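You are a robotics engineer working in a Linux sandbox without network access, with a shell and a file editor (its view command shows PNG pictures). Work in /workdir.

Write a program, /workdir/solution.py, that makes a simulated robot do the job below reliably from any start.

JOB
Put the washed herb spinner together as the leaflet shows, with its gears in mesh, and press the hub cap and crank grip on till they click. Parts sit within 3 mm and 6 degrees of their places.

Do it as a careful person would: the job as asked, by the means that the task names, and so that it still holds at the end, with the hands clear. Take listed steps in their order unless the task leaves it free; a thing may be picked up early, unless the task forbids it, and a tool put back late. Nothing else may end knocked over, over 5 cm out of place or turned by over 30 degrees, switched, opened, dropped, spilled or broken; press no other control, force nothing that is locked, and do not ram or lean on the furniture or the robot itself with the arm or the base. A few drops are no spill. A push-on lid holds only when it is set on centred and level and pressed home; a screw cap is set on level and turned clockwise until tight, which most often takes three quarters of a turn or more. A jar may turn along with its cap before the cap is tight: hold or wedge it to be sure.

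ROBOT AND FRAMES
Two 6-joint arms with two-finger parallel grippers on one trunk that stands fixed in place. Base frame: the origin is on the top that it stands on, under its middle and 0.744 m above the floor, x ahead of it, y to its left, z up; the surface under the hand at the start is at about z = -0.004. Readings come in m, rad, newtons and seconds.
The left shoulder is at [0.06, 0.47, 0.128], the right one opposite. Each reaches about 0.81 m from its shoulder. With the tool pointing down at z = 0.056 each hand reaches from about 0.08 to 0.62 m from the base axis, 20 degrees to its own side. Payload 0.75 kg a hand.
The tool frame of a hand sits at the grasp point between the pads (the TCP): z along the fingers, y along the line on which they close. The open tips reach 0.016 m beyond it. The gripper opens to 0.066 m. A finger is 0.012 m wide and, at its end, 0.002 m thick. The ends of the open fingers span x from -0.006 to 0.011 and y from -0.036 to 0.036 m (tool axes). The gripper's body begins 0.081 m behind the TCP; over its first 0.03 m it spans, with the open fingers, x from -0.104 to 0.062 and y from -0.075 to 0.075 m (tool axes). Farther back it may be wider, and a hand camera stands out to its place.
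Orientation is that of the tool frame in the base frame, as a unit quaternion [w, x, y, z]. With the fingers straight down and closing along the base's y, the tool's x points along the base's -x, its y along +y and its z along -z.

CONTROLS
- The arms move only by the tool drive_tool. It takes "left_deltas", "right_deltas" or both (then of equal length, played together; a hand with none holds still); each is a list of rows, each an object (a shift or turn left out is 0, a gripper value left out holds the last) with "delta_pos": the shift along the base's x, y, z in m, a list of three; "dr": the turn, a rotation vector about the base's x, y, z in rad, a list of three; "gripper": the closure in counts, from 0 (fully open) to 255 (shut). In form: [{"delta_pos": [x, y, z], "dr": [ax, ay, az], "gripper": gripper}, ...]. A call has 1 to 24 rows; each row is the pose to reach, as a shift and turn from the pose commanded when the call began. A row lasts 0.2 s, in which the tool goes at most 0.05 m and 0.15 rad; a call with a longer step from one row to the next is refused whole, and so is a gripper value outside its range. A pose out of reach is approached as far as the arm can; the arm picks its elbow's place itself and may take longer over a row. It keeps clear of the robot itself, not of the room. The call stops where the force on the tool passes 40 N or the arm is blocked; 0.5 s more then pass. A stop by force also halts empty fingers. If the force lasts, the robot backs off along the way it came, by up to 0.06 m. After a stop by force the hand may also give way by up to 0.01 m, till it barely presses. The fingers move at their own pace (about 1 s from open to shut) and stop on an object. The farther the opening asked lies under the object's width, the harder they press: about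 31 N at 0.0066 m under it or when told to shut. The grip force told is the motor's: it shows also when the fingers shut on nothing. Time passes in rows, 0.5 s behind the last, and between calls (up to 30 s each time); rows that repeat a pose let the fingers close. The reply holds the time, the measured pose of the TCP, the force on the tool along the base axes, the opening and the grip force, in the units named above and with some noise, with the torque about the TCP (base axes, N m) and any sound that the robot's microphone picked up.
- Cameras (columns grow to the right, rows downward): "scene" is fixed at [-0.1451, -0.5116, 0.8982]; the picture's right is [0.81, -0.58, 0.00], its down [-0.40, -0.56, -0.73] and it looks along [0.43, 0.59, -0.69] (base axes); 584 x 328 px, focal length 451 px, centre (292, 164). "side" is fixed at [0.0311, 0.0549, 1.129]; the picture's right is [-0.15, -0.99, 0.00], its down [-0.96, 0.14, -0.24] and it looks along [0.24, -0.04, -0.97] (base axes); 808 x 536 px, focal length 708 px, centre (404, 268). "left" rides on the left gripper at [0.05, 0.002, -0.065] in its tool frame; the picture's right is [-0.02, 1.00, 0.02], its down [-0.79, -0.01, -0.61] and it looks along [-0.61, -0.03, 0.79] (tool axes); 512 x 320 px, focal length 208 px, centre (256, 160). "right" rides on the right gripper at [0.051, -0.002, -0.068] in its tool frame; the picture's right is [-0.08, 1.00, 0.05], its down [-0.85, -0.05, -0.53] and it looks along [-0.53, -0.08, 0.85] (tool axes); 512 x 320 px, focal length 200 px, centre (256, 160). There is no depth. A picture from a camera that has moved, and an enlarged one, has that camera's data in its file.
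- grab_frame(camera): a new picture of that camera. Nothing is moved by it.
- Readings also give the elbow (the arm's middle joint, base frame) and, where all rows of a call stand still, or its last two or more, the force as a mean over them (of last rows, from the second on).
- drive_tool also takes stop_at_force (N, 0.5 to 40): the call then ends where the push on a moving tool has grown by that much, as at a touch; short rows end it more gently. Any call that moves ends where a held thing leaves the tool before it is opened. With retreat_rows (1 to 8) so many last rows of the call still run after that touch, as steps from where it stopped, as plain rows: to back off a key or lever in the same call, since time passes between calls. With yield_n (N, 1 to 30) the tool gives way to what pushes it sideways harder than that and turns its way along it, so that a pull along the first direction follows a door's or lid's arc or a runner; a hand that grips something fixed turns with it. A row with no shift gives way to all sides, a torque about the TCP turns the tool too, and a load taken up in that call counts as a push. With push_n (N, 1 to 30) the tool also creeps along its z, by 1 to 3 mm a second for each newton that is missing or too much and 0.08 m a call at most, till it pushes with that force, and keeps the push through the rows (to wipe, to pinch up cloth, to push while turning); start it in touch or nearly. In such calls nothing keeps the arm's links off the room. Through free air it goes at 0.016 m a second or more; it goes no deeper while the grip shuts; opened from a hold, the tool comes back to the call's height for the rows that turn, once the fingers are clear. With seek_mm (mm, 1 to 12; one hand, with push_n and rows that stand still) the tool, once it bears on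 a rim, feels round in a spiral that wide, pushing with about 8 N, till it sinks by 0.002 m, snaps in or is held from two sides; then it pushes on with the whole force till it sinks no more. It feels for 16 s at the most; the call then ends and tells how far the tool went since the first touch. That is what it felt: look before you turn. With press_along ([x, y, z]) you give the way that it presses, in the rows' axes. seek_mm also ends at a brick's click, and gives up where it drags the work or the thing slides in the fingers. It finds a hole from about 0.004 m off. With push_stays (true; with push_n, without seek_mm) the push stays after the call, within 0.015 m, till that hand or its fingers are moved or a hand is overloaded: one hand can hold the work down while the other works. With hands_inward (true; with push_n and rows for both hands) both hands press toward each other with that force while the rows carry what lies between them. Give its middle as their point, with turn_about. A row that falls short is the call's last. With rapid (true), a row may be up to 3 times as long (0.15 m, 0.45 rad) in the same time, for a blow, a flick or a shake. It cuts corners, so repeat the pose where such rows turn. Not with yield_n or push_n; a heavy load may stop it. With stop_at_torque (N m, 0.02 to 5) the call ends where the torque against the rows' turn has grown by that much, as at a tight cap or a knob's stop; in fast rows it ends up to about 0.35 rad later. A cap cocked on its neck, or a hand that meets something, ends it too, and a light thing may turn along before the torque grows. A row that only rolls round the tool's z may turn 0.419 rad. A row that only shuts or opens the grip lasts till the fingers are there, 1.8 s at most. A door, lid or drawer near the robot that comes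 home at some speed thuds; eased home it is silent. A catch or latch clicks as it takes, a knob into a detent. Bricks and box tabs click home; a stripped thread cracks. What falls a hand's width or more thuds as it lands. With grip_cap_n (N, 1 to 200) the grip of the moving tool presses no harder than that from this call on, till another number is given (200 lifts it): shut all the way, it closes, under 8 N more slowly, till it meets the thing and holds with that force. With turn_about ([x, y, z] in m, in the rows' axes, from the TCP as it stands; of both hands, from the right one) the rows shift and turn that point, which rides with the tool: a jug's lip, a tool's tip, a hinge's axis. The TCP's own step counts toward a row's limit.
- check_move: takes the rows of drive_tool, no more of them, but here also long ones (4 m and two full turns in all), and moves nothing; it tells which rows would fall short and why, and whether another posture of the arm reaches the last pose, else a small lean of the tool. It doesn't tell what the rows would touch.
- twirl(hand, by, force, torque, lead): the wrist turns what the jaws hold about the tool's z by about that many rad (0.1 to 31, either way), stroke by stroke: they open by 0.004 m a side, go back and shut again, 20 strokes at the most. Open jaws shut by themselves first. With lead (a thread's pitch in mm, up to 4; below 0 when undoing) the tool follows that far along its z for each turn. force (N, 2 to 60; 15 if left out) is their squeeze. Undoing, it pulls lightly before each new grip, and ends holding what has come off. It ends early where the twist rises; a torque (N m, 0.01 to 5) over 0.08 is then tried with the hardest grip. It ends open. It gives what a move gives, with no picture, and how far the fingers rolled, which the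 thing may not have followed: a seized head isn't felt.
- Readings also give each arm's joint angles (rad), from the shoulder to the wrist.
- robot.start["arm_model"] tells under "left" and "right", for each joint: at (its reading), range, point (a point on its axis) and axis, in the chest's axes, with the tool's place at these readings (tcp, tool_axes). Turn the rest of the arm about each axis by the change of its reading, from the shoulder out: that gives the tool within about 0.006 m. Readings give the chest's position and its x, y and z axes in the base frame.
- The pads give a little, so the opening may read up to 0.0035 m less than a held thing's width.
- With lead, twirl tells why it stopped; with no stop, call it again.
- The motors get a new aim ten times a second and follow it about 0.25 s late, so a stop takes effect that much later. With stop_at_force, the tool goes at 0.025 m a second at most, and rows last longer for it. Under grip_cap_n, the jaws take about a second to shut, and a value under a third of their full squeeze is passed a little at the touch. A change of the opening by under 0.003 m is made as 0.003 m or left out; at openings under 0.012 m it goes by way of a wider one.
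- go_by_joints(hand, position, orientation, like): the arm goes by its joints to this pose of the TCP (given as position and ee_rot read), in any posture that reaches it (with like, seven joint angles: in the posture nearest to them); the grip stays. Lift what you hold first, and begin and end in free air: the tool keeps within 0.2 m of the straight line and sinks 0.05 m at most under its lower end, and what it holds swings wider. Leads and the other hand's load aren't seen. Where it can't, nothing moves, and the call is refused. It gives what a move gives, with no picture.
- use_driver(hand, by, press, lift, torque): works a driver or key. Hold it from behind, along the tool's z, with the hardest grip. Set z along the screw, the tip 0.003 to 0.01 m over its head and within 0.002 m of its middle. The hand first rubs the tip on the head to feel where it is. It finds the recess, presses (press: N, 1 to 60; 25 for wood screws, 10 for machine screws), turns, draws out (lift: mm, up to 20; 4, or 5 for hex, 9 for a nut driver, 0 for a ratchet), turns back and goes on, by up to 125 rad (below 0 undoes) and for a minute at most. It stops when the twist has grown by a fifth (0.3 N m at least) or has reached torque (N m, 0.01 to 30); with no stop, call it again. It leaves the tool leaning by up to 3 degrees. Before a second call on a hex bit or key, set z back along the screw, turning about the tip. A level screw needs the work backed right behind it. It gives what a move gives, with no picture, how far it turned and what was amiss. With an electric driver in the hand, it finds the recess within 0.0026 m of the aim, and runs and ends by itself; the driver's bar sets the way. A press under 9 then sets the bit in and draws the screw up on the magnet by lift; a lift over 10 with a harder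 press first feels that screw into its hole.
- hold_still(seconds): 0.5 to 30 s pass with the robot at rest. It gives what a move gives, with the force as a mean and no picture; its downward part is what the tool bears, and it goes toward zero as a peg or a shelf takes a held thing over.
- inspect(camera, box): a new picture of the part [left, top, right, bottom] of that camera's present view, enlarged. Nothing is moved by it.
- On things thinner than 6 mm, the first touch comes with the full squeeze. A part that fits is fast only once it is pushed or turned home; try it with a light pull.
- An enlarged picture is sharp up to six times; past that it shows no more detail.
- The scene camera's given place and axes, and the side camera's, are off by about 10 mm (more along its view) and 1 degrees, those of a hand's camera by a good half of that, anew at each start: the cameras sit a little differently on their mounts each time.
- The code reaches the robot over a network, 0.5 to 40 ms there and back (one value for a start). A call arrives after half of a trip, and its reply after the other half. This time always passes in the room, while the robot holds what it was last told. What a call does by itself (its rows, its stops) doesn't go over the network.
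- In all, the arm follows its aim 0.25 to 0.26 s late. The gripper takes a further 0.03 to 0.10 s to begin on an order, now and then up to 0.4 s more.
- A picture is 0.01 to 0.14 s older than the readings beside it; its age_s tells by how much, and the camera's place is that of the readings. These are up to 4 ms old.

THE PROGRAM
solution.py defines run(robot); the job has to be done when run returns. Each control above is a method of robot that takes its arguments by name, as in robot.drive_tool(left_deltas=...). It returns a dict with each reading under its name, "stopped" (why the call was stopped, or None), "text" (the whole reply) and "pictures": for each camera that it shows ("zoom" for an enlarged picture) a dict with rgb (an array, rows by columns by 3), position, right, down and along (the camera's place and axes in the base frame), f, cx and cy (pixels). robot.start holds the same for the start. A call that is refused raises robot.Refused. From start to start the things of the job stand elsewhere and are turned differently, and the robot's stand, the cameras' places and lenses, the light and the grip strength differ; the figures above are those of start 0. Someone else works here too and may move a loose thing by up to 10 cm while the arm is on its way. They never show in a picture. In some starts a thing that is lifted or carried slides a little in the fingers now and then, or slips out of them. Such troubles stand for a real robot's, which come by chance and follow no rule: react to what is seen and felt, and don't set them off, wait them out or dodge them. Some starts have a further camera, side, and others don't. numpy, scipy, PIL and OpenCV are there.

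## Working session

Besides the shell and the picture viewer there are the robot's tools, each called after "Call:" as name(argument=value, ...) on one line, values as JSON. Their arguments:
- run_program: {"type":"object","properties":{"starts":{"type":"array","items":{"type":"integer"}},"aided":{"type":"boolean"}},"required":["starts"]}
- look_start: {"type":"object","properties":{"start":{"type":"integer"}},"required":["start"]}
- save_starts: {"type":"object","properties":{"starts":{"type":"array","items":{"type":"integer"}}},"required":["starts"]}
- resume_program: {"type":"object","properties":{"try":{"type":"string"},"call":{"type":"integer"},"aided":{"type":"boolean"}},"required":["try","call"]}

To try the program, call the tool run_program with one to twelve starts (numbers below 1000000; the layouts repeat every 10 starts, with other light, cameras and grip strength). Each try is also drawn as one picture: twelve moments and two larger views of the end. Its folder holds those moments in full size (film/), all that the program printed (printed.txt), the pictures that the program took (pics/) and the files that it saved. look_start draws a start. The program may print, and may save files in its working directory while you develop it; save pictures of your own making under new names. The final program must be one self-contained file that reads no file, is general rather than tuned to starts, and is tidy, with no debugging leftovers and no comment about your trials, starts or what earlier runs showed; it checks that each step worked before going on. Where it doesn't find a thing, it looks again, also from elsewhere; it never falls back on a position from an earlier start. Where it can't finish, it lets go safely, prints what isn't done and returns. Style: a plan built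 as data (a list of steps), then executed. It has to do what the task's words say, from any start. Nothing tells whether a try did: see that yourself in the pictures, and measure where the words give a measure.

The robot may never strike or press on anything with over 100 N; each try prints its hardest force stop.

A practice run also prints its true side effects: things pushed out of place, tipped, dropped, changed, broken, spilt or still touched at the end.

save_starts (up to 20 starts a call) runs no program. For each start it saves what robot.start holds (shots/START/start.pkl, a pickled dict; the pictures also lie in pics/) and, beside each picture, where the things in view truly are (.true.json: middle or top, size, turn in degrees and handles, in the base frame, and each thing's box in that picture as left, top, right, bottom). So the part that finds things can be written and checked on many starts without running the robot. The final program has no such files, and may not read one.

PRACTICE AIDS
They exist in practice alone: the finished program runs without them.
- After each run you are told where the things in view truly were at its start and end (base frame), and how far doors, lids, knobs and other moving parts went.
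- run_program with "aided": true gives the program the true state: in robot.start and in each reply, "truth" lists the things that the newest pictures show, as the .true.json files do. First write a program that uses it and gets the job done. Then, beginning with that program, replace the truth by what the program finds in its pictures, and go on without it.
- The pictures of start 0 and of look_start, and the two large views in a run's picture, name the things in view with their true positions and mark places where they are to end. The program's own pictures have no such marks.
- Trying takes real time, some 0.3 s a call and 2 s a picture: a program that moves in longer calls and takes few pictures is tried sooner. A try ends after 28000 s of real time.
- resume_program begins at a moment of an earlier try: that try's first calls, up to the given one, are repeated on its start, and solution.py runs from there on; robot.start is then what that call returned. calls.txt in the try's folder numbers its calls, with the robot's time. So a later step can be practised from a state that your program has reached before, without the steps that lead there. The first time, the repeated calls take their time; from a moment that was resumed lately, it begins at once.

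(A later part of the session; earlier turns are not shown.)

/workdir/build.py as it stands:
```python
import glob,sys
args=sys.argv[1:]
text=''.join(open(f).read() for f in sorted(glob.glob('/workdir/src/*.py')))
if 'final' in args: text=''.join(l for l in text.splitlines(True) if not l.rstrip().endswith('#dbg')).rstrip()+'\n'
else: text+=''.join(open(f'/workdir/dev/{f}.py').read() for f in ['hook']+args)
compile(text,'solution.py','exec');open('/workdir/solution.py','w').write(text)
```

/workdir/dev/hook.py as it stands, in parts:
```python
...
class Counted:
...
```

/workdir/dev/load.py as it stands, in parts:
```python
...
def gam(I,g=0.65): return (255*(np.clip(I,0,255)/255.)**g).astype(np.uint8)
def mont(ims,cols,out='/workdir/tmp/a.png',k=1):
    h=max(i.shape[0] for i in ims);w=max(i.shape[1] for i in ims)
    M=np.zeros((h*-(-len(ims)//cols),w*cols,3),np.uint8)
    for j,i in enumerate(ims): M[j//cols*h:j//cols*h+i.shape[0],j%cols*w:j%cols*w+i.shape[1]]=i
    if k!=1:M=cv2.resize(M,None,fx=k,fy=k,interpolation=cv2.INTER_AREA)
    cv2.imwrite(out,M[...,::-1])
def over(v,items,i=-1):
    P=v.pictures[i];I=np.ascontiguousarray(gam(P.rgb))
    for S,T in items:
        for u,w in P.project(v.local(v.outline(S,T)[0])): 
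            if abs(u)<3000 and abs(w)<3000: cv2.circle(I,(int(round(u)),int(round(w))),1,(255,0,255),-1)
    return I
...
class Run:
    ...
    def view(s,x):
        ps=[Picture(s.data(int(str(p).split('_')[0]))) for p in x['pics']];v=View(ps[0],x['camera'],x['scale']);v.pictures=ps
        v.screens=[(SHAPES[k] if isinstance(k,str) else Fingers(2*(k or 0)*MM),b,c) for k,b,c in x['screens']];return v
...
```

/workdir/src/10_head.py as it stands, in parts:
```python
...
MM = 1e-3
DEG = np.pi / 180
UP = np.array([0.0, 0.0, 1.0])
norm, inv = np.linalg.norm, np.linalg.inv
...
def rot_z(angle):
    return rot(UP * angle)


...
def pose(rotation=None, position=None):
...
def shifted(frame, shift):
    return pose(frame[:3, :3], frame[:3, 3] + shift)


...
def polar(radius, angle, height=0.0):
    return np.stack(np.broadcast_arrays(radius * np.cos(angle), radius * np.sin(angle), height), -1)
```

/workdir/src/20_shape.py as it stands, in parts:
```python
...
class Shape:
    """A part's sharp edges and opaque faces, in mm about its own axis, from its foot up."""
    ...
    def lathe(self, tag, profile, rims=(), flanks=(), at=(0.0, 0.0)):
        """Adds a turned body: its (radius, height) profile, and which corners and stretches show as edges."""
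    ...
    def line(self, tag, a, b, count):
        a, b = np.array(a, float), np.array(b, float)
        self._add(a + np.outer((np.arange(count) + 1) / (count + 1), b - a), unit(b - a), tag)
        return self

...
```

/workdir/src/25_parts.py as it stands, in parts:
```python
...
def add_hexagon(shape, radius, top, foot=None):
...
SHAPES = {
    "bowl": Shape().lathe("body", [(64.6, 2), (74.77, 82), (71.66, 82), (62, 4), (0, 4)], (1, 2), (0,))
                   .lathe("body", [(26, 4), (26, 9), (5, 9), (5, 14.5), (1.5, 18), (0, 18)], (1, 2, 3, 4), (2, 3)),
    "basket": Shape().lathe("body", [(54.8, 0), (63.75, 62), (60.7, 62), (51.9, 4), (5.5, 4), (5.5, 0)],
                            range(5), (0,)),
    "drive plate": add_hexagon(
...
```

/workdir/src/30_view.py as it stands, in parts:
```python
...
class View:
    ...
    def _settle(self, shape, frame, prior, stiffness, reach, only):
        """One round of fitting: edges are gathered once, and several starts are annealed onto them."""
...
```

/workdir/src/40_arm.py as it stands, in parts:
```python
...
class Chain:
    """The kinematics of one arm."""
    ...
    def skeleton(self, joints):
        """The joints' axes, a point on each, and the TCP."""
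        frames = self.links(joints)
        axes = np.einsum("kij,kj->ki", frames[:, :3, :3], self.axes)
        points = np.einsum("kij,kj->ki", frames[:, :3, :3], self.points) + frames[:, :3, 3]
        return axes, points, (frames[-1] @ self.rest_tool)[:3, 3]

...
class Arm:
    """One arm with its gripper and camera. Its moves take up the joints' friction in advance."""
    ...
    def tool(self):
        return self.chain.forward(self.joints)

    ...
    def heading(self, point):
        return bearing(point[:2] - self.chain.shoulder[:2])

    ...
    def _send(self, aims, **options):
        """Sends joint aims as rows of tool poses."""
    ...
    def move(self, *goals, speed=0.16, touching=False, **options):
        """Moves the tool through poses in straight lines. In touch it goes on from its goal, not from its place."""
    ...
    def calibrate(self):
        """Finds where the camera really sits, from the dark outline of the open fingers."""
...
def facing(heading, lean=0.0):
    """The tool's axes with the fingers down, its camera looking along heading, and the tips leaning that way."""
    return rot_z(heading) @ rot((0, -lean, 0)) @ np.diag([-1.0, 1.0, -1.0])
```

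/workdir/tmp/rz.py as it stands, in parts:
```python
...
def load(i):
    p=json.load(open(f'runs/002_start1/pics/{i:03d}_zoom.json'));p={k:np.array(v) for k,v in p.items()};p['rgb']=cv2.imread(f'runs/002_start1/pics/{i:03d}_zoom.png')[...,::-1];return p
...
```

View /workdir/tmp/a.png

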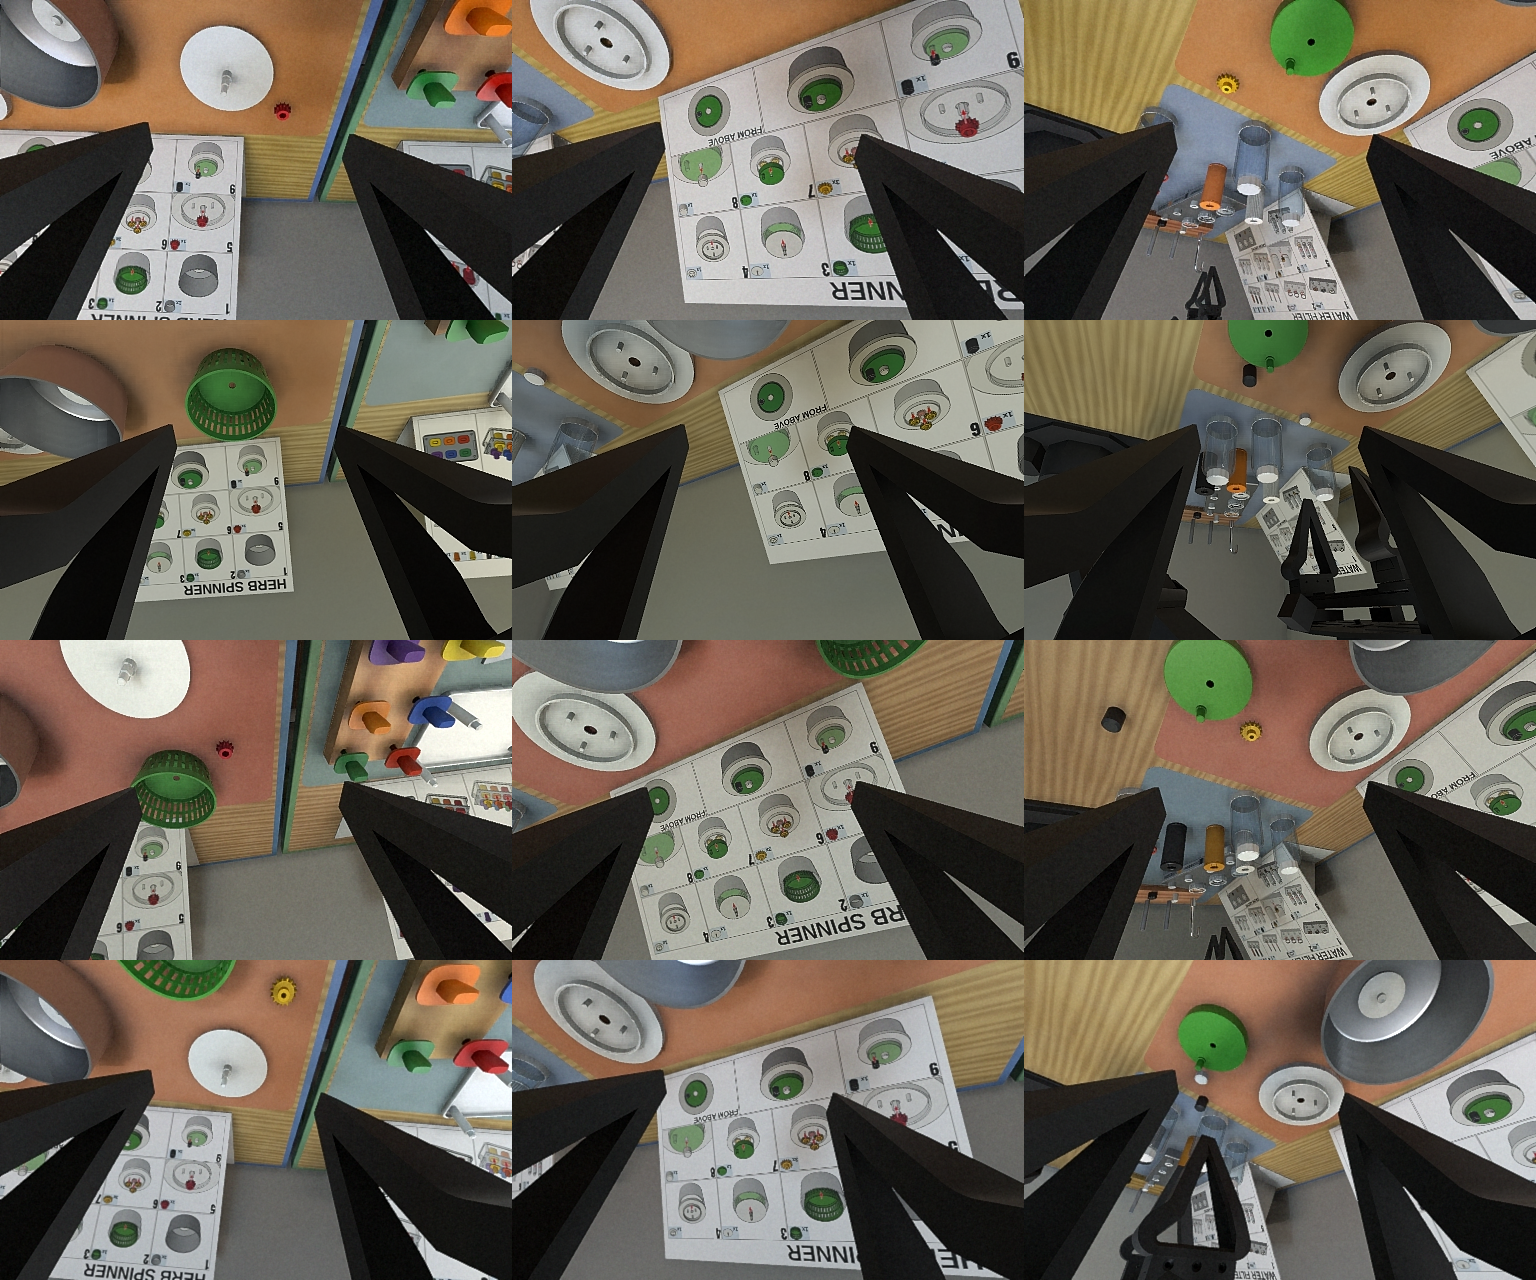

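```bash
cd /workdir && cat > dev/e6.py <<'E'
def run(robot):
    robot=Counted(robot);a=Arm(robot,'left');b=Arm(robot,'right');log=[]
    b.move(shifted(b.tool,UP*max(0,0.27-b.tool[2,3])),pose(facing(0),[0.28,-0.47,0.27]))
    a.move(shifted(a.tool,UP*max(0,0.26-a.tool[2,3])))
    for i,(x,y) in enumerate([(0.35,0.55),(0.35,0.42),(0.35,0.29),(0.35,0.16),(0.32,0.07)]):
        a.move(pose(facing(-np.pi/2),[x,y,0.25]));ok=a.calibrate()
        r=robot.grab_frame(camera='left');log.append(dict(q=a.reading,mount=a.mount,pic=r['pictures']['left'],truth=r.get('truth'),w=a.opening,tool=a.tool,ok=ok))
    out=[]
    p=np.array([0.40,0.2,0.16]);G=pose(facing(a.heading(p)),p);a.move(shifted(G,UP*0.03),G)
    for joint in (4,3,1,0):
        for dither in (0,0.05):
            e=np.eye(6)[joint];r=np.eye(6)[5];base=a.aim.copy()
            a._send([base-e*0.035,base-e*0.035,base+r*0.05,base,base]);qs=[a.reading]
            for k in range(1,11):
                t=base+e*k*1.5e-3*(0.5 if joint<2 else 1);a._send([t+r*dither,t,t]);qs.append(a.reading)
            out.append((joint,dither,np.array(qs)));a._send([base])
    pickle.dump((robot.start,log,out),open('log.pkl','wb'))
E
python build.py e6
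```

```text
(no output)
```

Call:
run_program(starts=[20,22,25,28], aided=true)

```text
start 20: the program ran to its end; ended at 126 s after 114 calls; force stops 0; side effects: none; picture: runs/014_start20/film.png
truly, at the start (base frame, m): spinner bowl middle [0.38, 0.183, 0.036], turned -63.0 degrees; spinner basket middle [0.268, 0.36, 0.026], turned -121.0 degrees; drive plate middle [0.453, 0.37, 0.023], turned -97.0 degrees; spinner lid middle [0.459, -0.045, 0.009], turned -102.0 degrees; pinion gear middle [0.518, 0.448, 0.005], turned -72.0 degrees; idler gear middle [0.269, -0.138, 0.005], turned -94.0 degrees; idler gear middle [0.26, 0.169, 0.005], turned -111.0 degrees; idler gear middle [0.256, 0.121, 0.005], turned -63.0 degrees; crank wheel middle [0.322, -0.016, 0.017], turned -99.0 degrees; hub cap middle [0.225, 0.013, 0.003], turned 87.0 degrees; crank grip middle [0.173, 0.218, 0.009], turned 78.0 degrees; sediment cartridge middle [0.452, -0.395, 0.042], turned -106.0 degrees; resin cartridge middle [0.34, -0.371, 0.042], turned -116.0 degrees; filter base middle [0.369, -0.571, 0.019], turned -107.0 degrees; filter housing middle [0.486, -0.293, 0.056], turned 103.0 degrees; seal ring middle [0.226, -0.458, 0.012], turned -92.0 degrees
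truly, at the end (base frame, m): spinner bowl middle [0.38, 0.183, 0.036], turned -63.0 degrees; spinner basket middle [0.268, 0.36, 0.026], turned -121.0 degrees; drive plate middle [0.453, 0.37, 0.023], turned -97.0 degrees; spinner lid middle [0.459, -0.045, 0.009], turned -102.0 degrees; pinion gear middle [0.518, 0.448, 0.005], turned -72.0 degrees; idler gear middle [0.269, -0.138, 0.005], turned -94.0 degrees; idler gear middle [0.26, 0.169, 0.005], turned -111.0 degrees; idler gear middle [0.256, 0.121, 0.005], turned -63.0 degrees; crank wheel middle [0.322, -0.016, 0.017], turned -99.0 degrees; hub cap middle [0.225, 0.013, 0.003], turned 87.0 degrees; crank grip middle [0.173, 0.218, 0.009], turned 78.0 degrees; resin cartridge middle [0.34, -0.371, 0.042], turned -116.0 degrees; carbon cartridge middle [0.209, -0.366, 0.042], turned -140.0 degrees; seal ring middle [0.226, -0.458, 0.012], turned -92.0 degrees; herb spinner leaflet middle [0.668, 0.157, 0.136], turned -92.0 degrees; seal ring middle [0.222, -0.545, 0.012], turned -92.0 degrees

start 22: the program crashed; ended at 0 s after 1 calls; force stops 0; side effects: none; picture: runs/014_start22/film.png
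truly, at the start (base frame, m): spinner bowl middle [0.449, 0.158, 0.039], turned -63.0 degrees; spinner basket middle [0.477, 0.378, 0.029], turned -102.0 degrees; drive plate middle [0.315, 0.378, 0.026], turned -80.0 degrees; spinner lid middle [0.483, -0.02, 0.012], turned -83.0 degrees; pinion gear middle [0.245, 0.233, 0.008], turned -87.0 degrees; idler gear middle [0.308, 0.491, 0.008], turned -116.0 degrees; idler gear middle [0.318, 0.15, 0.008], turned -108.0 degrees; idler gear middle [0.304, 0.071, 0.008], turned -82.0 degrees; crank wheel middle [0.289, -0.04, 0.02], turned -61.0 degrees; hub cap middle [0.424, -0.161, 0.006], turned 73.0 degrees; crank grip middle [0.294, -0.113, 0.013], turned 60.0 degrees; filter housing middle [0.366, -0.208, 0.06], turned 66.0 degrees; filter housing middle [0.293, -0.251, 0.06], turned 112.0 degrees; filter housing middle [0.515, -0.241, 0.06], turned 31.0 degrees; purple lolly stick middle [0.254, 0.627, 0.047], turned -82.0 degrees; orange lolly stick middle [0.328, 0.637, 0.047], turned -82.0 degrees
truly, at the end (base frame, m): spinner bowl middle [0.449, 0.158, 0.039], turned -63.0 degrees; spinner basket middle [0.477, 0.378, 0.029], turned -102.0 degrees; drive plate middle [0.315, 0.378, 0.026], turned -80.0 degrees; spinner lid middle [0.483, -0.02, 0.012], turned -83.0 degrees; pinion gear middle [0.245, 0.233, 0.008], turned -87.0 degrees; idler gear middle [0.308, 0.491, 0.008], turned -116.0 degrees; idler gear middle [0.318, 0.15, 0.008], turned -108.0 degrees; idler gear middle [0.304, 0.071, 0.008], turned -82.0 degrees; crank wheel middle [0.289, -0.04, 0.02], turned -61.0 degrees; hub cap middle [0.424, -0.161, 0.006], turned 73.0 degrees; crank grip middle [0.294, -0.113, 0.013], turned 60.0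 degrees; filter housing middle [0.366, -0.208, 0.06], turned 66.0 degrees; filter housing middle [0.293, -0.251, 0.06], turned 112.0 degrees; filter housing middle [0.515, -0.241, 0.06], turned 31.0 degrees; purple lolly stick middle [0.254, 0.627, 0.047], turned -82.0 degrees; orange lolly stick middle [0.328, 0.637, 0.047], turned -82.0 degrees
Traceback (most recent call last):
  File "solution.py", line 671, in run
    b.move(shifted(b.tool,UP*max(0,0.27-b.tool[2,3])),pose(facing(0),[0.28,-0.47,0.27]))
    ~~~~~~^^^^^^^^^^^^^^^^^^^^^^^^^^^^^^^^^^^^^^^^^^^^^^^^^^^^^^^^^^^^^^^^^^^^^^^^^^^^^^
  File "solution.py", line 576, in move
    self._follow(path, **options)
    ~~~~~~~~~~~~^^^^^^^^^^^^^^^^^
  File "solution.py", line 548, in _follow
    self._send(aims + aims[-1:], **options)
    ~~~~~~~~~~^^^^^^^^^^^^^^^^^^^^^^^^^^^^^
  File "solution.py", line 533, in _send
    self._drive([{"delta_pos": c[:3], "dr": c[3:]} for c in changes], **options)
    ~~~~~~~~~~~^^^^^^^^^^^^^^^^^^^^^^^^^^^^^^^^^^^^^^^^^^^^^^^^^^^^^^^^^^^^^^^^^
  File "solution.py", line 524, in _drive
    self._take(self.robot.drive_tool(**{self.side + "_deltas": rows}, **options))
               ~~~~~~~~~~~~~~~~~~~~~^^^^^^^^^^^^^^^^^^^^^^^^^^^^^^^^^^^^^^^^^^^^
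  File "solution.py", line 654, in call
    x=getattr(s.r,k)(**a);DBG['n']+=1
Refused: row 1 steps farther than a row can; nothing moved

start 25: the program ran to its end; ended at 128 s after 114 calls; force stops 0; side effects: none; picture: runs/014_start25/film.png
truly, at the start (base frame, m): spinner bowl middle [0.388, 0.118, 0.032], turned -100.0 degrees; spinner basket middle [0.529, 0.311, 0.022], turned -99.0 degrees; drive plate middle [0.358, 0.325, 0.019], turned -75.0 degrees; spinner lid middle [0.477, -0.038, 0.005], turned -74.0 degrees; pinion gear middle [0.49, 0.4, 0.001], turned -95.0 degrees; idler gear middle [0.322, -0.096, 0.001], turned -98.0 degrees; idler gear middle [0.24, 0.145, 0.001], turned -96.0 degrees; idler gear middle [0.226, 0.078, 0.001], turned -133.0 degrees; crank wheel middle [0.25, -0.042, 0.013], turned -92.0 degrees; hub cap middle [0.234, 0.248, -0.002], turned 80.0 degrees; crank grip middle [0.158, -0.138, 0.005], turned 112.0 degrees; sediment cartridge middle [0.421, -0.381, 0.038], turned -59.0 degrees; resin cartridge middle [0.352, -0.379, 0.038], turned -83.0 degrees; carbon cartridge middle [0.272, -0.392, 0.038], turned -42.0 degrees; filter base middle [0.4, -0.58, 0.016], turned -119.0 degrees; filter housing middle [0.485, -0.303, 0.053], turned 122.0 degrees
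truly, at the end (base frame, m): spinner bowl middle [0.388, 0.118, 0.032], turned -100.0 degrees; spinner basket middle [0.529, 0.311, 0.022], turned -99.0 degrees; drive plate middle [0.358, 0.325, 0.019], turned -75.0 degrees; spinner lid middle [0.477, -0.038, 0.005], turned -74.0 degrees; pinion gear middle [0.49, 0.4, 0.001], turned -95.0 degrees; idler gear middle [0.322, -0.096, 0.001], turned -98.0 degrees; idler gear middle [0.24, 0.145, 0.001], turned -96.0 degrees; idler gear middle [0.226, 0.078, 0.001], turned -133.0 degrees; crank wheel middle [0.25, -0.042, 0.013], turned -92.0 degrees; hub cap middle [0.234, 0.248, -0.002], turned 80.0 degrees; crank grip middle [0.158, -0.138, 0.005], turned 112.0 degrees; carbon cartridge middle [0.272, -0.392, 0.038], turned -42.0 degrees; resin cartridge middle [0.352, -0.379, 0.038], turned -83.0 degrees; seal ring middle [0.213, -0.482, 0.007], turned -107.0 degrees; filter housing middle [0.189, -0.309, 0.053], turned 40.0 degrees; sediment cartridge middle [0.421, -0.381, 0.038], turned -59.0 degrees

start 28: the program crashed; ended at 0 s after 1 calls; force stops 0; side effects: none; picture: runs/014_start28/film.png
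truly, at the start (base frame, m): spinner bowl middle [0.396, 0.136, 0.038], turned -78.0 degrees; spinner basket middle [0.299, 0.34, 0.028], turned -100.0 degrees; drive plate middle [0.486, 0.364, 0.024], turned -76.0 degrees; spinner lid middle [0.449, -0.062, 0.01], turned -78.0 degrees; pinion gear middle [0.254, 0.116, 0.005], turned -113.0 degrees; idler gear middle [0.196, 0.15, 0.005], turned -93.0 degrees; idler gear middle [0.266, 0.163, 0.005], turned -96.0 degrees; idler gear middle [0.373, 0.448, 0.005], turned -74.0 degrees; crank wheel middle [0.266, -0.055, 0.018], turned -93.0 degrees; hub cap middle [0.282, -0.143, 0.003], turned 83.0 degrees; crank grip middle [0.309, -0.205, 0.01], turned 56.0 degrees; filter housing middle [0.356, -0.247, 0.058], turned 40.0 degrees; filter housing middle [0.26, -0.287, 0.058], turned 116.0 degrees; herb spinner leaflet middle [0.688, 0.123, 0.14], turned -94.0 degrees; filter housing middle [0.451, -0.306, 0.058], turned 102.0 degrees; orange lolly stick middle [0.35, 0.604, 0.044], turned -89.0 degrees
truly, at the end (base frame, m): spinner bowl middle [0.396, 0.136, 0.038], turned -78.0 degrees; spinner basket middle [0.299, 0.34, 0.028], turned -100.0 degrees; drive plate middle [0.486, 0.364, 0.024], turned -76.0 degrees; spinner lid middle [0.449, -0.062, 0.01], turned -78.0 degrees; pinion gear middle [0.254, 0.116, 0.005], turned -113.0 degrees; idler gear middle [0.196, 0.15, 0.005], turned -93.0 degrees; idler gear middle [0.266, 0.163, 0.005], turned -96.0 degrees; idler gear middle [0.373, 0.448, 0.005], turned -74.0 degrees; crank wheel middle [0.266, -0.055, 0.018], turned -93.0 degrees; hub cap middle [0.282, -0.143, 0.003], turned 83.0 degrees; crank grip middle [0.309, -0.205, 0.01], turned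 56.0 degrees; filter housing middle [0.356, -0.247, 0.058], turned 40.0 degrees; filter housing middle [0.26, -0.287, 0.058], turned 116.0 degrees; herb spinner leaflet middle [0.688, 0.123, 0.14], turned -94.0 degrees; filter housing middle [0.451, -0.306, 0.058], turned 102.0 degrees; orange lolly stick middle [0.35, 0.604, 0.044], turned -89.0 degrees
Traceback (most recent call last):
  File "solution.py", line 671, in run
    b.move(shifted(b.tool,UP*max(0,0.27-b.tool[2,3])),pose(facing(0),[0.28,-0.47,0.27]))
    ~~~~~~^^^^^^^^^^^^^^^^^^^^^^^^^^^^^^^^^^^^^^^^^^^^^^^^^^^^^^^^^^^^^^^^^^^^^^^^^^^^^^
  File "solution.py", line 576, in move
    self._follow(path, **options)
    ~~~~~~~~~~~~^^^^^^^^^^^^^^^^^
  File "solution.py", line 548, in _follow
    self._send(aims + aims[-1:], **options)
    ~~~~~~~~~~^^^^^^^^^^^^^^^^^^^^^^^^^^^^^
  File "solution.py", line 533, in _send
    self._drive([{"delta_pos": c[:3], "dr": c[3:]} for c in changes], **options)
    ~~~~~~~~~~~^^^^^^^^^^^^^^^^^^^^^^^^^^^^^^^^^^^^^^^^^^^^^^^^^^^^^^^^^^^^^^^^^
  File "solution.py", line 524, in _drive
    self._take(self.robot.drive_tool(**{self.side + "_deltas": rows}, **options))
               ~~~~~~~~~~~~~~~~~~~~~^^^^^^^^^^^^^^^^^^^^^^^^^^^^^^^^^^^^^^^^^^^^
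  File "solution.py", line 654, in call
    x=getattr(s.r,k)(**a);DBG['n']+=1
Refused: row 2 steps farther than a row can; nothing moved
```

```bash
cd /workdir && cat > tmp/s.py <<'E'
exec(open('dev/load.py').read())
for s in range(20,30):
    st=pickle.load(open(f'runs/009_start{s}/log.pkl','rb'))[0]
    print(s,*[f"{np.array(st[k+'_position'])} {np.array(st[k+'_joint angles'])[Chain.JOINTS]}" for k in('left','right')])
c=Chain(st,'left');print(c.limits.T);ax,pt,tcp=c.skeleton(c.rest);print(norm(np.diff(np.vstack([pt,tcp]),axis=0),axis=1)*1e3)
np.set_printoptions(precision=1);ims=[]
for s in (20,25):
    st,log,out=pickle.load(open(f'runs/014_start{s}/log.pkl','rb'))
    for j,d,q in out: print(s,j,d,np.diff(q[:,j])*1e3,'std',np.diff(q,axis=0).std(0)*1e3)
    ims+=[l['pic']['rgb'] for l in log]+[np.zeros((1,1,3))]
mont(ims,3,k=0.8)
E
python tmp/s.py
```

```text
20 [0.29 0.37 0.29] [ 0.4  -0.32  1.69  0.    1.79  0.4 ] [ 0.39 -0.47  0.2 ] [ 0.   -0.07  1.74 -0.    1.49  0.01]
21 [0.34 0.43 0.26] [ 0.14 -0.24  1.71 -0.    1.69  0.14] [ 0.39 -0.47  0.2 ] [-0.   -0.07  1.74  0.    1.49 -0.  ]
22 [0.32 0.38 0.27] [ 0.32 -0.25  1.69  0.    1.72  0.32] [ 0.35 -0.04  0.23] [0.98 0.82 0.28 0.   2.07 0.97]
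23 [0.37 0.41 0.26] [ 0.2  -0.14  1.62  0.    1.68  0.2 ] [ 0.39 -0.47  0.2 ] [ 0.   -0.07  1.74 -0.    1.49  0.01]
24 [0.26 0.33 0.34] [ 0.61 -0.3   1.5   0.    1.96  0.61] [ 0.39 -0.47  0.2 ] [-0.   -0.07  1.74  0.    1.49  0.01]
25 [0.31 0.28 0.34] [ 0.64 -0.08  1.29  0.    1.95  0.64] [ 0.39 -0.47  0.2 ] [ 0.   -0.07  1.74  0.    1.49 -0.01]
26 [0.29 0.4  0.28] [ 0.29 -0.38  1.78 -0.    1.76  0.29] [ 0.39 -0.47  0.2 ] [ 0.   -0.07  1.74  0.    1.49 -0.  ]
27 [0.31 0.29 0.33] [ 0.64 -0.11  1.34  0.    1.93  0.64] [ 0.39 -0.47  0.2 ] [ 0.   -0.07  1.74 -0.    1.49  0.01]
28 [0.35 0.23 0.23] [ 0.69  0.07  1.48 -0.    1.61  0.69] [ 0.29 -0.01  0.22] [1.11 0.68 0.54 0.   1.94 1.1 ]
29 [0.32 0.27 0.25] [ 0.66 -0.07  1.58  0.    1.66  0.65] [ 0.29 -0.    0.22] [1.12 0.71 0.5  0.   1.96 1.11]
[[-3.05 -1.82  0.4  -3.05 -1.83 -3.05]
 [ 3.05  1.22  3.11  3.05  2.2   3.05]]
[ 48.   305.87 199.94  99.99 104.72  95.02]
20 4 0 [ 0.  0.  0.  7.  0.  0. -2.  7.  0.  0.] std [0.  0.  0.6 0.  3.  0.6]
20 4 0.05 [ 6.  3. -2.  2.  0.  2.  2.  0.  0.  0.] std [0.6 0.  0.  0.  2.1 1.7]
20 3 0 [0. 5. 0. 0. 0. 0. 0. 0. 7. 0.] std [0.  0.  0.3 2.4 2.  3. ]
20 3 0.05 [ 4.  0.  3. -2.  4.  3. -1.  1.  2.  4.] std [0.  0.  0.  2.1 3.7 4.8]
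20 1 0 [2. 0. 0. 0. 0. 0. 0. 0. 0. 3.] std [0.  1.  0.  0.  1.6 0. ]
20 1 0.05 [4. 0. 2. 1. 0. 2. 0. 0. 0. 0.] std [0.  1.3 0.  0.  2.5 3.8]
20 0 0 [0. 0. 0. 0. 2. 0. 0. 2. 2. 0.] std [0.9 0.  0.  0.  0.6 0. ]
20 0 0.05 [0. 0. 0. 2. 0. 2. 1. 0. 0. 0.] std [0.8 0.  0.  1.  2.2 5.8]
25 4 0 [ 0.  0.  0.  7.  0.  1.  0.  0. 11.  0.] std [0.6 0.3 0.  0.  3.7 0.8]
25 4 0.05 [ 0.  2. -2.  7. -2.  4. -4.  2.  2.  7.] std [0.3 0.6 0.  0.8 3.5 2.4]
25 3 0 [0. 0. 0. 9. 0. 0. 0. 0. 0. 0.] std [0.4 0.  0.  2.7 0.6 1.2]
25 3 0.05 [2. 2. 0. 0. 0. 7. 0. 0. 0. 5.] std [0.  0.  0.  2.4 3.8 3.3]
25 1 0 [0. 4. 0. 0. 0. 0. 1. 0. 0. 0.] std [0.  1.2 0.  0.  1.4 0. ]
25 1 0.05 [2. 0. 0. 0. 3. 0. 0. 0. 2. 0.] std [0.  1.1 0.5 0.  3.  2.9]
25 0 0 [0. 0. 0. 2. 0. 0. 0. 3. 0. 0.] std [1.  0.  0.  0.  0.9 1.5]
25 0 0.05 [0. 0. 0. 3. 0. 0. 0. 0. 2. 0.] std [1.  0.  0.6 2.  0.3 4. ]
```

View /workdir/tmp/a.png

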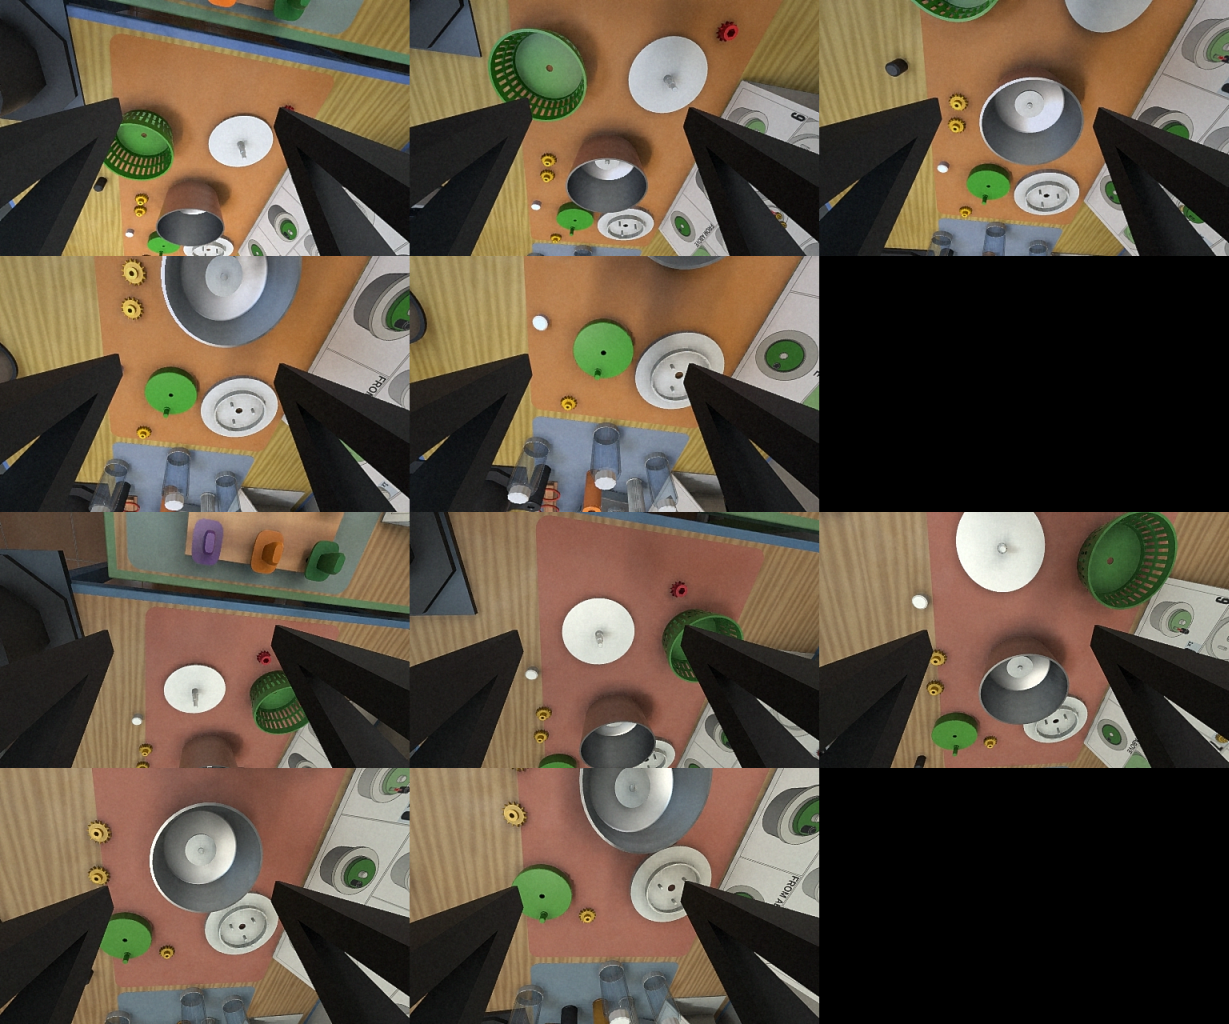

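```bash
cd /workdir
cat > tmp/s.py <<'E'
exec(open('dev/load.py').read())
R=Run('013_start23');ims=[]
for k in('pinion','idler','lid','drive plate'): print(k,[x['n'] for x in R.views if x['items'][0][0]==k][:26])
def pk(k,i): return [x for x in R.views if x['items'][0][0]==k][i]
for k,i in(('pinion',1),('idler',1),('idler',2)):
    x=pk(k,i);v=R.view(x);ims+=[gam(v.pictures[-1].rgb)]
for k,i in(('pinion',1),('idler',1),('drive plate',0)):
    x=pk(k,i);v=R.view(x);ims+=[over(v,[(SHAPES[k],x['items'][0][1])])]
mont(ims,3)
E
python tmp/s.py
```

```text
pinion [242, 245, 248, 251, 254, 257, 259, 263, 267, 271, 275, 279, 283, 288, 292, 297, 303]
idler [307, 310, 313, 316, 319, 322, 324, 328, 332, 336, 340, 344, 348, 352, 357, 361, 365, 370, 376, 381, 384, 387, 390, 393, 396, 399]
lid [237, 264, 268, 272, 276, 280, 284, 289, 293, 329, 333, 337, 341, 345, 349, 353, 358, 362, 366, 407, 411, 415, 419, 423, 427, 431]
drive plate [238]
```

View /workdir/tmp/a.png

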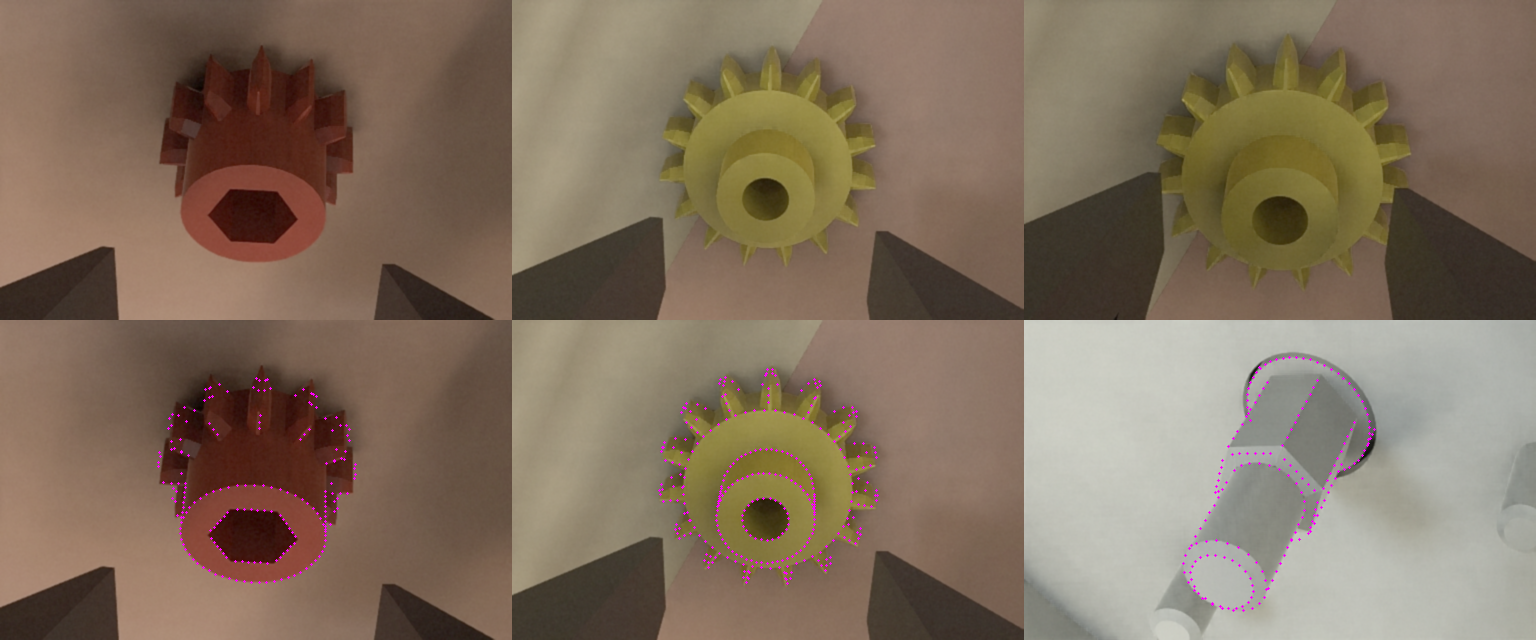

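```bash
cd /workdir && cat > dev/tune.py <<'E'
exec(open('/workdir/dev/load.py').read())
def tune(make,p,views,tags,steps=(0.6,0.25,0.1),tilt=2):
    poses=[T for v,T in views]
    def score(p,upd=False):
        S=make(**p);tot=0
        for i,(v,_) in enumerate(views):
            K=np.diag(1/np.square([2*MM]*3+[tilt*DEG]*2+[3*DEG]));f=v._settle(S,poses[i],views[i][1],K,1.1*MM,None)
            if upd:poses[i]=f.pose
            tot+=np.mean([f.scores.get(t,0) for t in tags])
        return tot/len(views)
    best=score(p,True);print('start',best)
    for st in steps:
        for k in p:
            for sg in(1,-1):
                n=0
                while n<4:
                    q=dict(p);q[k]+=sg*st;s=score(q)
                    if s>best+5e-4:best,p=s,q;n+=1
                    else:break
                if n:break
        best=score(p,True)
    print(round(best,3),{k:round(v,2) for k,v in p.items()});return p,poses
def views_of(R,k,lo=0,hi=9999,n=12):
    xs=[x for x in R.views if x['items'][0][0]==k and lo<=x['n']<=hi];xs=[xs[i] for i in np.unique(np.linspace(0,len(xs)-1,n).astype(int))]
    return [(R.view(x),x['items'][0][1]) for x in xs]
E
cat > tmp/s.py <<'E'
exec(open('dev/tune.py').read())
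R=Run('013_start23');R0=Run('010_start23')
def teeth(shape,count,root,dt,wr,wt,zl,zh):
    tip=root+dt
    for angle in np.arange(count)*2*np.pi/count:
        t=rot_z(angle);shape.line('teeth',t@(root,0,9),t@(tip,0,9),3)
        for s in(-1,1):
            shape.line('teeth',t@(tip,wt*s,zl),t@(tip,wt*s,zh),2)
            shape.line('teeth',t@(root,wr*s,zl),t@(tip,wt*s,zl),2)
    return shape
def idler(dt,wr,wt,zl,zh): return teeth(Shape().lathe("body", [(12.8, 0), (12.8, 9), (7, 9), (7, 18), (3.27, 18), (3.27, 0)], (1, 2, 3, 4), (2,)),15,12.8,dt,wr,wt,zl,zh)
def plate(rc,zc,rh,zh,rs,zb,zs,rt,zt):
    return add_hexagon(Shape().lathe("body", [(63.8, 6), (63.8, 9), (7, 9)], (0, 1)).lathe("shaft", [(rc, 9), (rc, zc), (4.9, zc), (4.9, zh), (rs, zb), (rs, zs), (rt, zt), (0, zt)],(0, 1, 4, 5, 6), (0, 4)), rh, zh, zc)
def lid(d,r,z,rt,zt):
    shape = Shape().lathe("body", [(78.75, 3), (78.75, 15), (52.3, 15), (52.3, 27), (50.4, 27), (49, 25.4),(49, 15), (7.5, 15), (7.5, 12)], range(8))
    for angle in np.arange(3)*120*DEG: shape.lathe("pins", [(r, 15), (r, z), (rt, zt), (0, zt)], (0, 1, 2), (0,), polar(d, angle))
    return shape
ims=[]
for mk,p,V,tags in((plate,dict(rc=7,zc=21,rh=5.8,zh=38,rs=4,zb=39.01,zs=54,rt=3,zt=55.01),views_of(R0,'drive plate',n=9)+views_of(R,'drive plate'),['shaft','hex']),(lid,dict(d=27,r=3,z=26,rt=2,zt=27.01),views_of(R0,'lid',n=6)+views_of(R,'lid',0,240),['pins'])):
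    p,poses=tune(mk,p,V,tags);ims+=[over(V[i][0],[(mk(**p),poses[i])]) for i in(1,3,-1)]
mont(ims,3)
E
time python tmp/s.py
```

```text
start 0.5083382571106851
0.532 {'rc': 7, 'zc': 21.45, 'rh': 5.8, 'zh': 37.65, 'rs': 4, 'zb': 39.11, 'zs': 54, 'rt': 3, 'zt': 55.26}
start 0.4153191400541706
0.537 {'d': 27, 'r': 2.9, 'z': 24.2, 'rt': 2.6, 'zt': 28.56}
real	0m3.514s
user	0m3.605s
sys	0m0.079s
```

View /workdir/tmp/a.png

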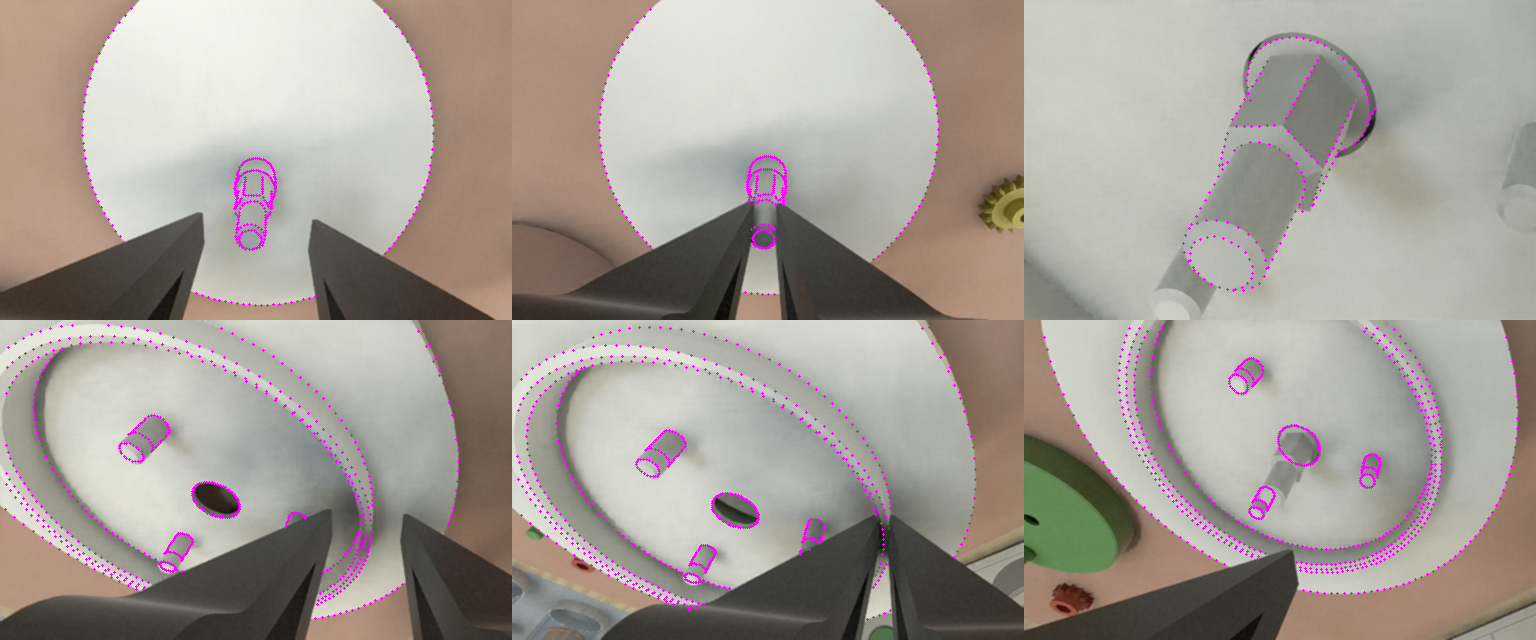

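```bash
cd /workdir && python - <<'E'
s=open('tmp/s.py').read();s=s[:s.index('ims=[]')]
s+='''
def pinion(dt,wr,wt,zl,zh,rh): return teeth(add_hexagon(Shape().lathe("body", [(9.78, 0), (9.78, 9), (9.78, 18), (6.3, 18), (6.3, 0)], (2,), (1,)), rh, 18),12,9.78,dt,wr,wt,zl,zh)
def cyl(r,z0,z1,r2,z2): return Shape().lathe("body", [(r, z0), (r, z1), (r2, z2), (0, z2)], range(3), (0,))
def wheel(d,rc,zc,r,z,rt,zt): return Shape().lathe("body", [(48.3, 1.7), (48.3, 23), (47.35, 24.1), (4.45, 24.1), (4.45, 20)],range(4), (0,)).lathe("pins", [(rc, 24.1), (rc, zc), (r, zc), (r, z), (rt, zt), (0, zt)],range(5), (2,), (d, 0))
ims=[];tt=dict(dt=4.2,wr=1.5,wt=0.4,zl=1.5,zh=7.5)
for mk,p,V,tags in((lid,dict(d=27,r=3,z=28,rt=2,zt=29.01),views_of(R0,'lid',n=6)+views_of(R,'lid',0,240),['pins']),(idler,dict(tt),views_of(R,'idler',n=16),['teeth']),(pinion,dict(tt,rh=6.1),views_of(R,'pinion',0,260),['teeth','hex']),
  (wheel,dict(d=36,rc=6.5,zc=27,r=5,z=43,rt=4,zt=44.01),views_of(R,'crank wheel'),['pins']),
  (lambda **k:cyl(11,0,**k),dict(z1=12,r2=9,z2=14.01),views_of(R,'hub cap'),['body']),(lambda **k:cyl(10.45,0,**k),dict(z1=25,r2=7.5,z2=28.01),views_of(R,'crank grip'),['body'])):
    p,poses=tune(mk,p,V,tags,steps=(0.3,0.1));ims+=[over(V[i][0],[(mk(**p),poses[i])]) for i in(1,)]
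mont(ims,3)
'''
exec(s)
E
```

```text
start 0.3852022649660133
0.637 {'d': 26.9, 'r': 2.9, 'z': 29.0, 'rt': 3.0, 'zt': 29.01}
start 0.3297827820559416
0.395 {'dt': 3.9, 'wr': 1.7, 'wt': 0.4, 'zl': 1.1, 'zh': 7.5}
start 0.5990597107133697
0.665 {'dt': 3.8, 'wr': 1.7, 'wt': 0.4, 'zl': 1.2, 'zh': 6.9, 'rh': 6.1}
start 0.42246153230156996
0.426 {'d': 36, 'rc': 6.5, 'zc': 27.1, 'r': 5, 'z': 42.9, 'rt': 4, 'zt': 44.01}
start 0.7773880393251766
0.777 {'z1': 12, 'r2': 9, 'z2': 14.01}
start 0.6639423519854248
0.664 {'z1': 25, 'r2': 7.5, 'z2': 28.01}
```

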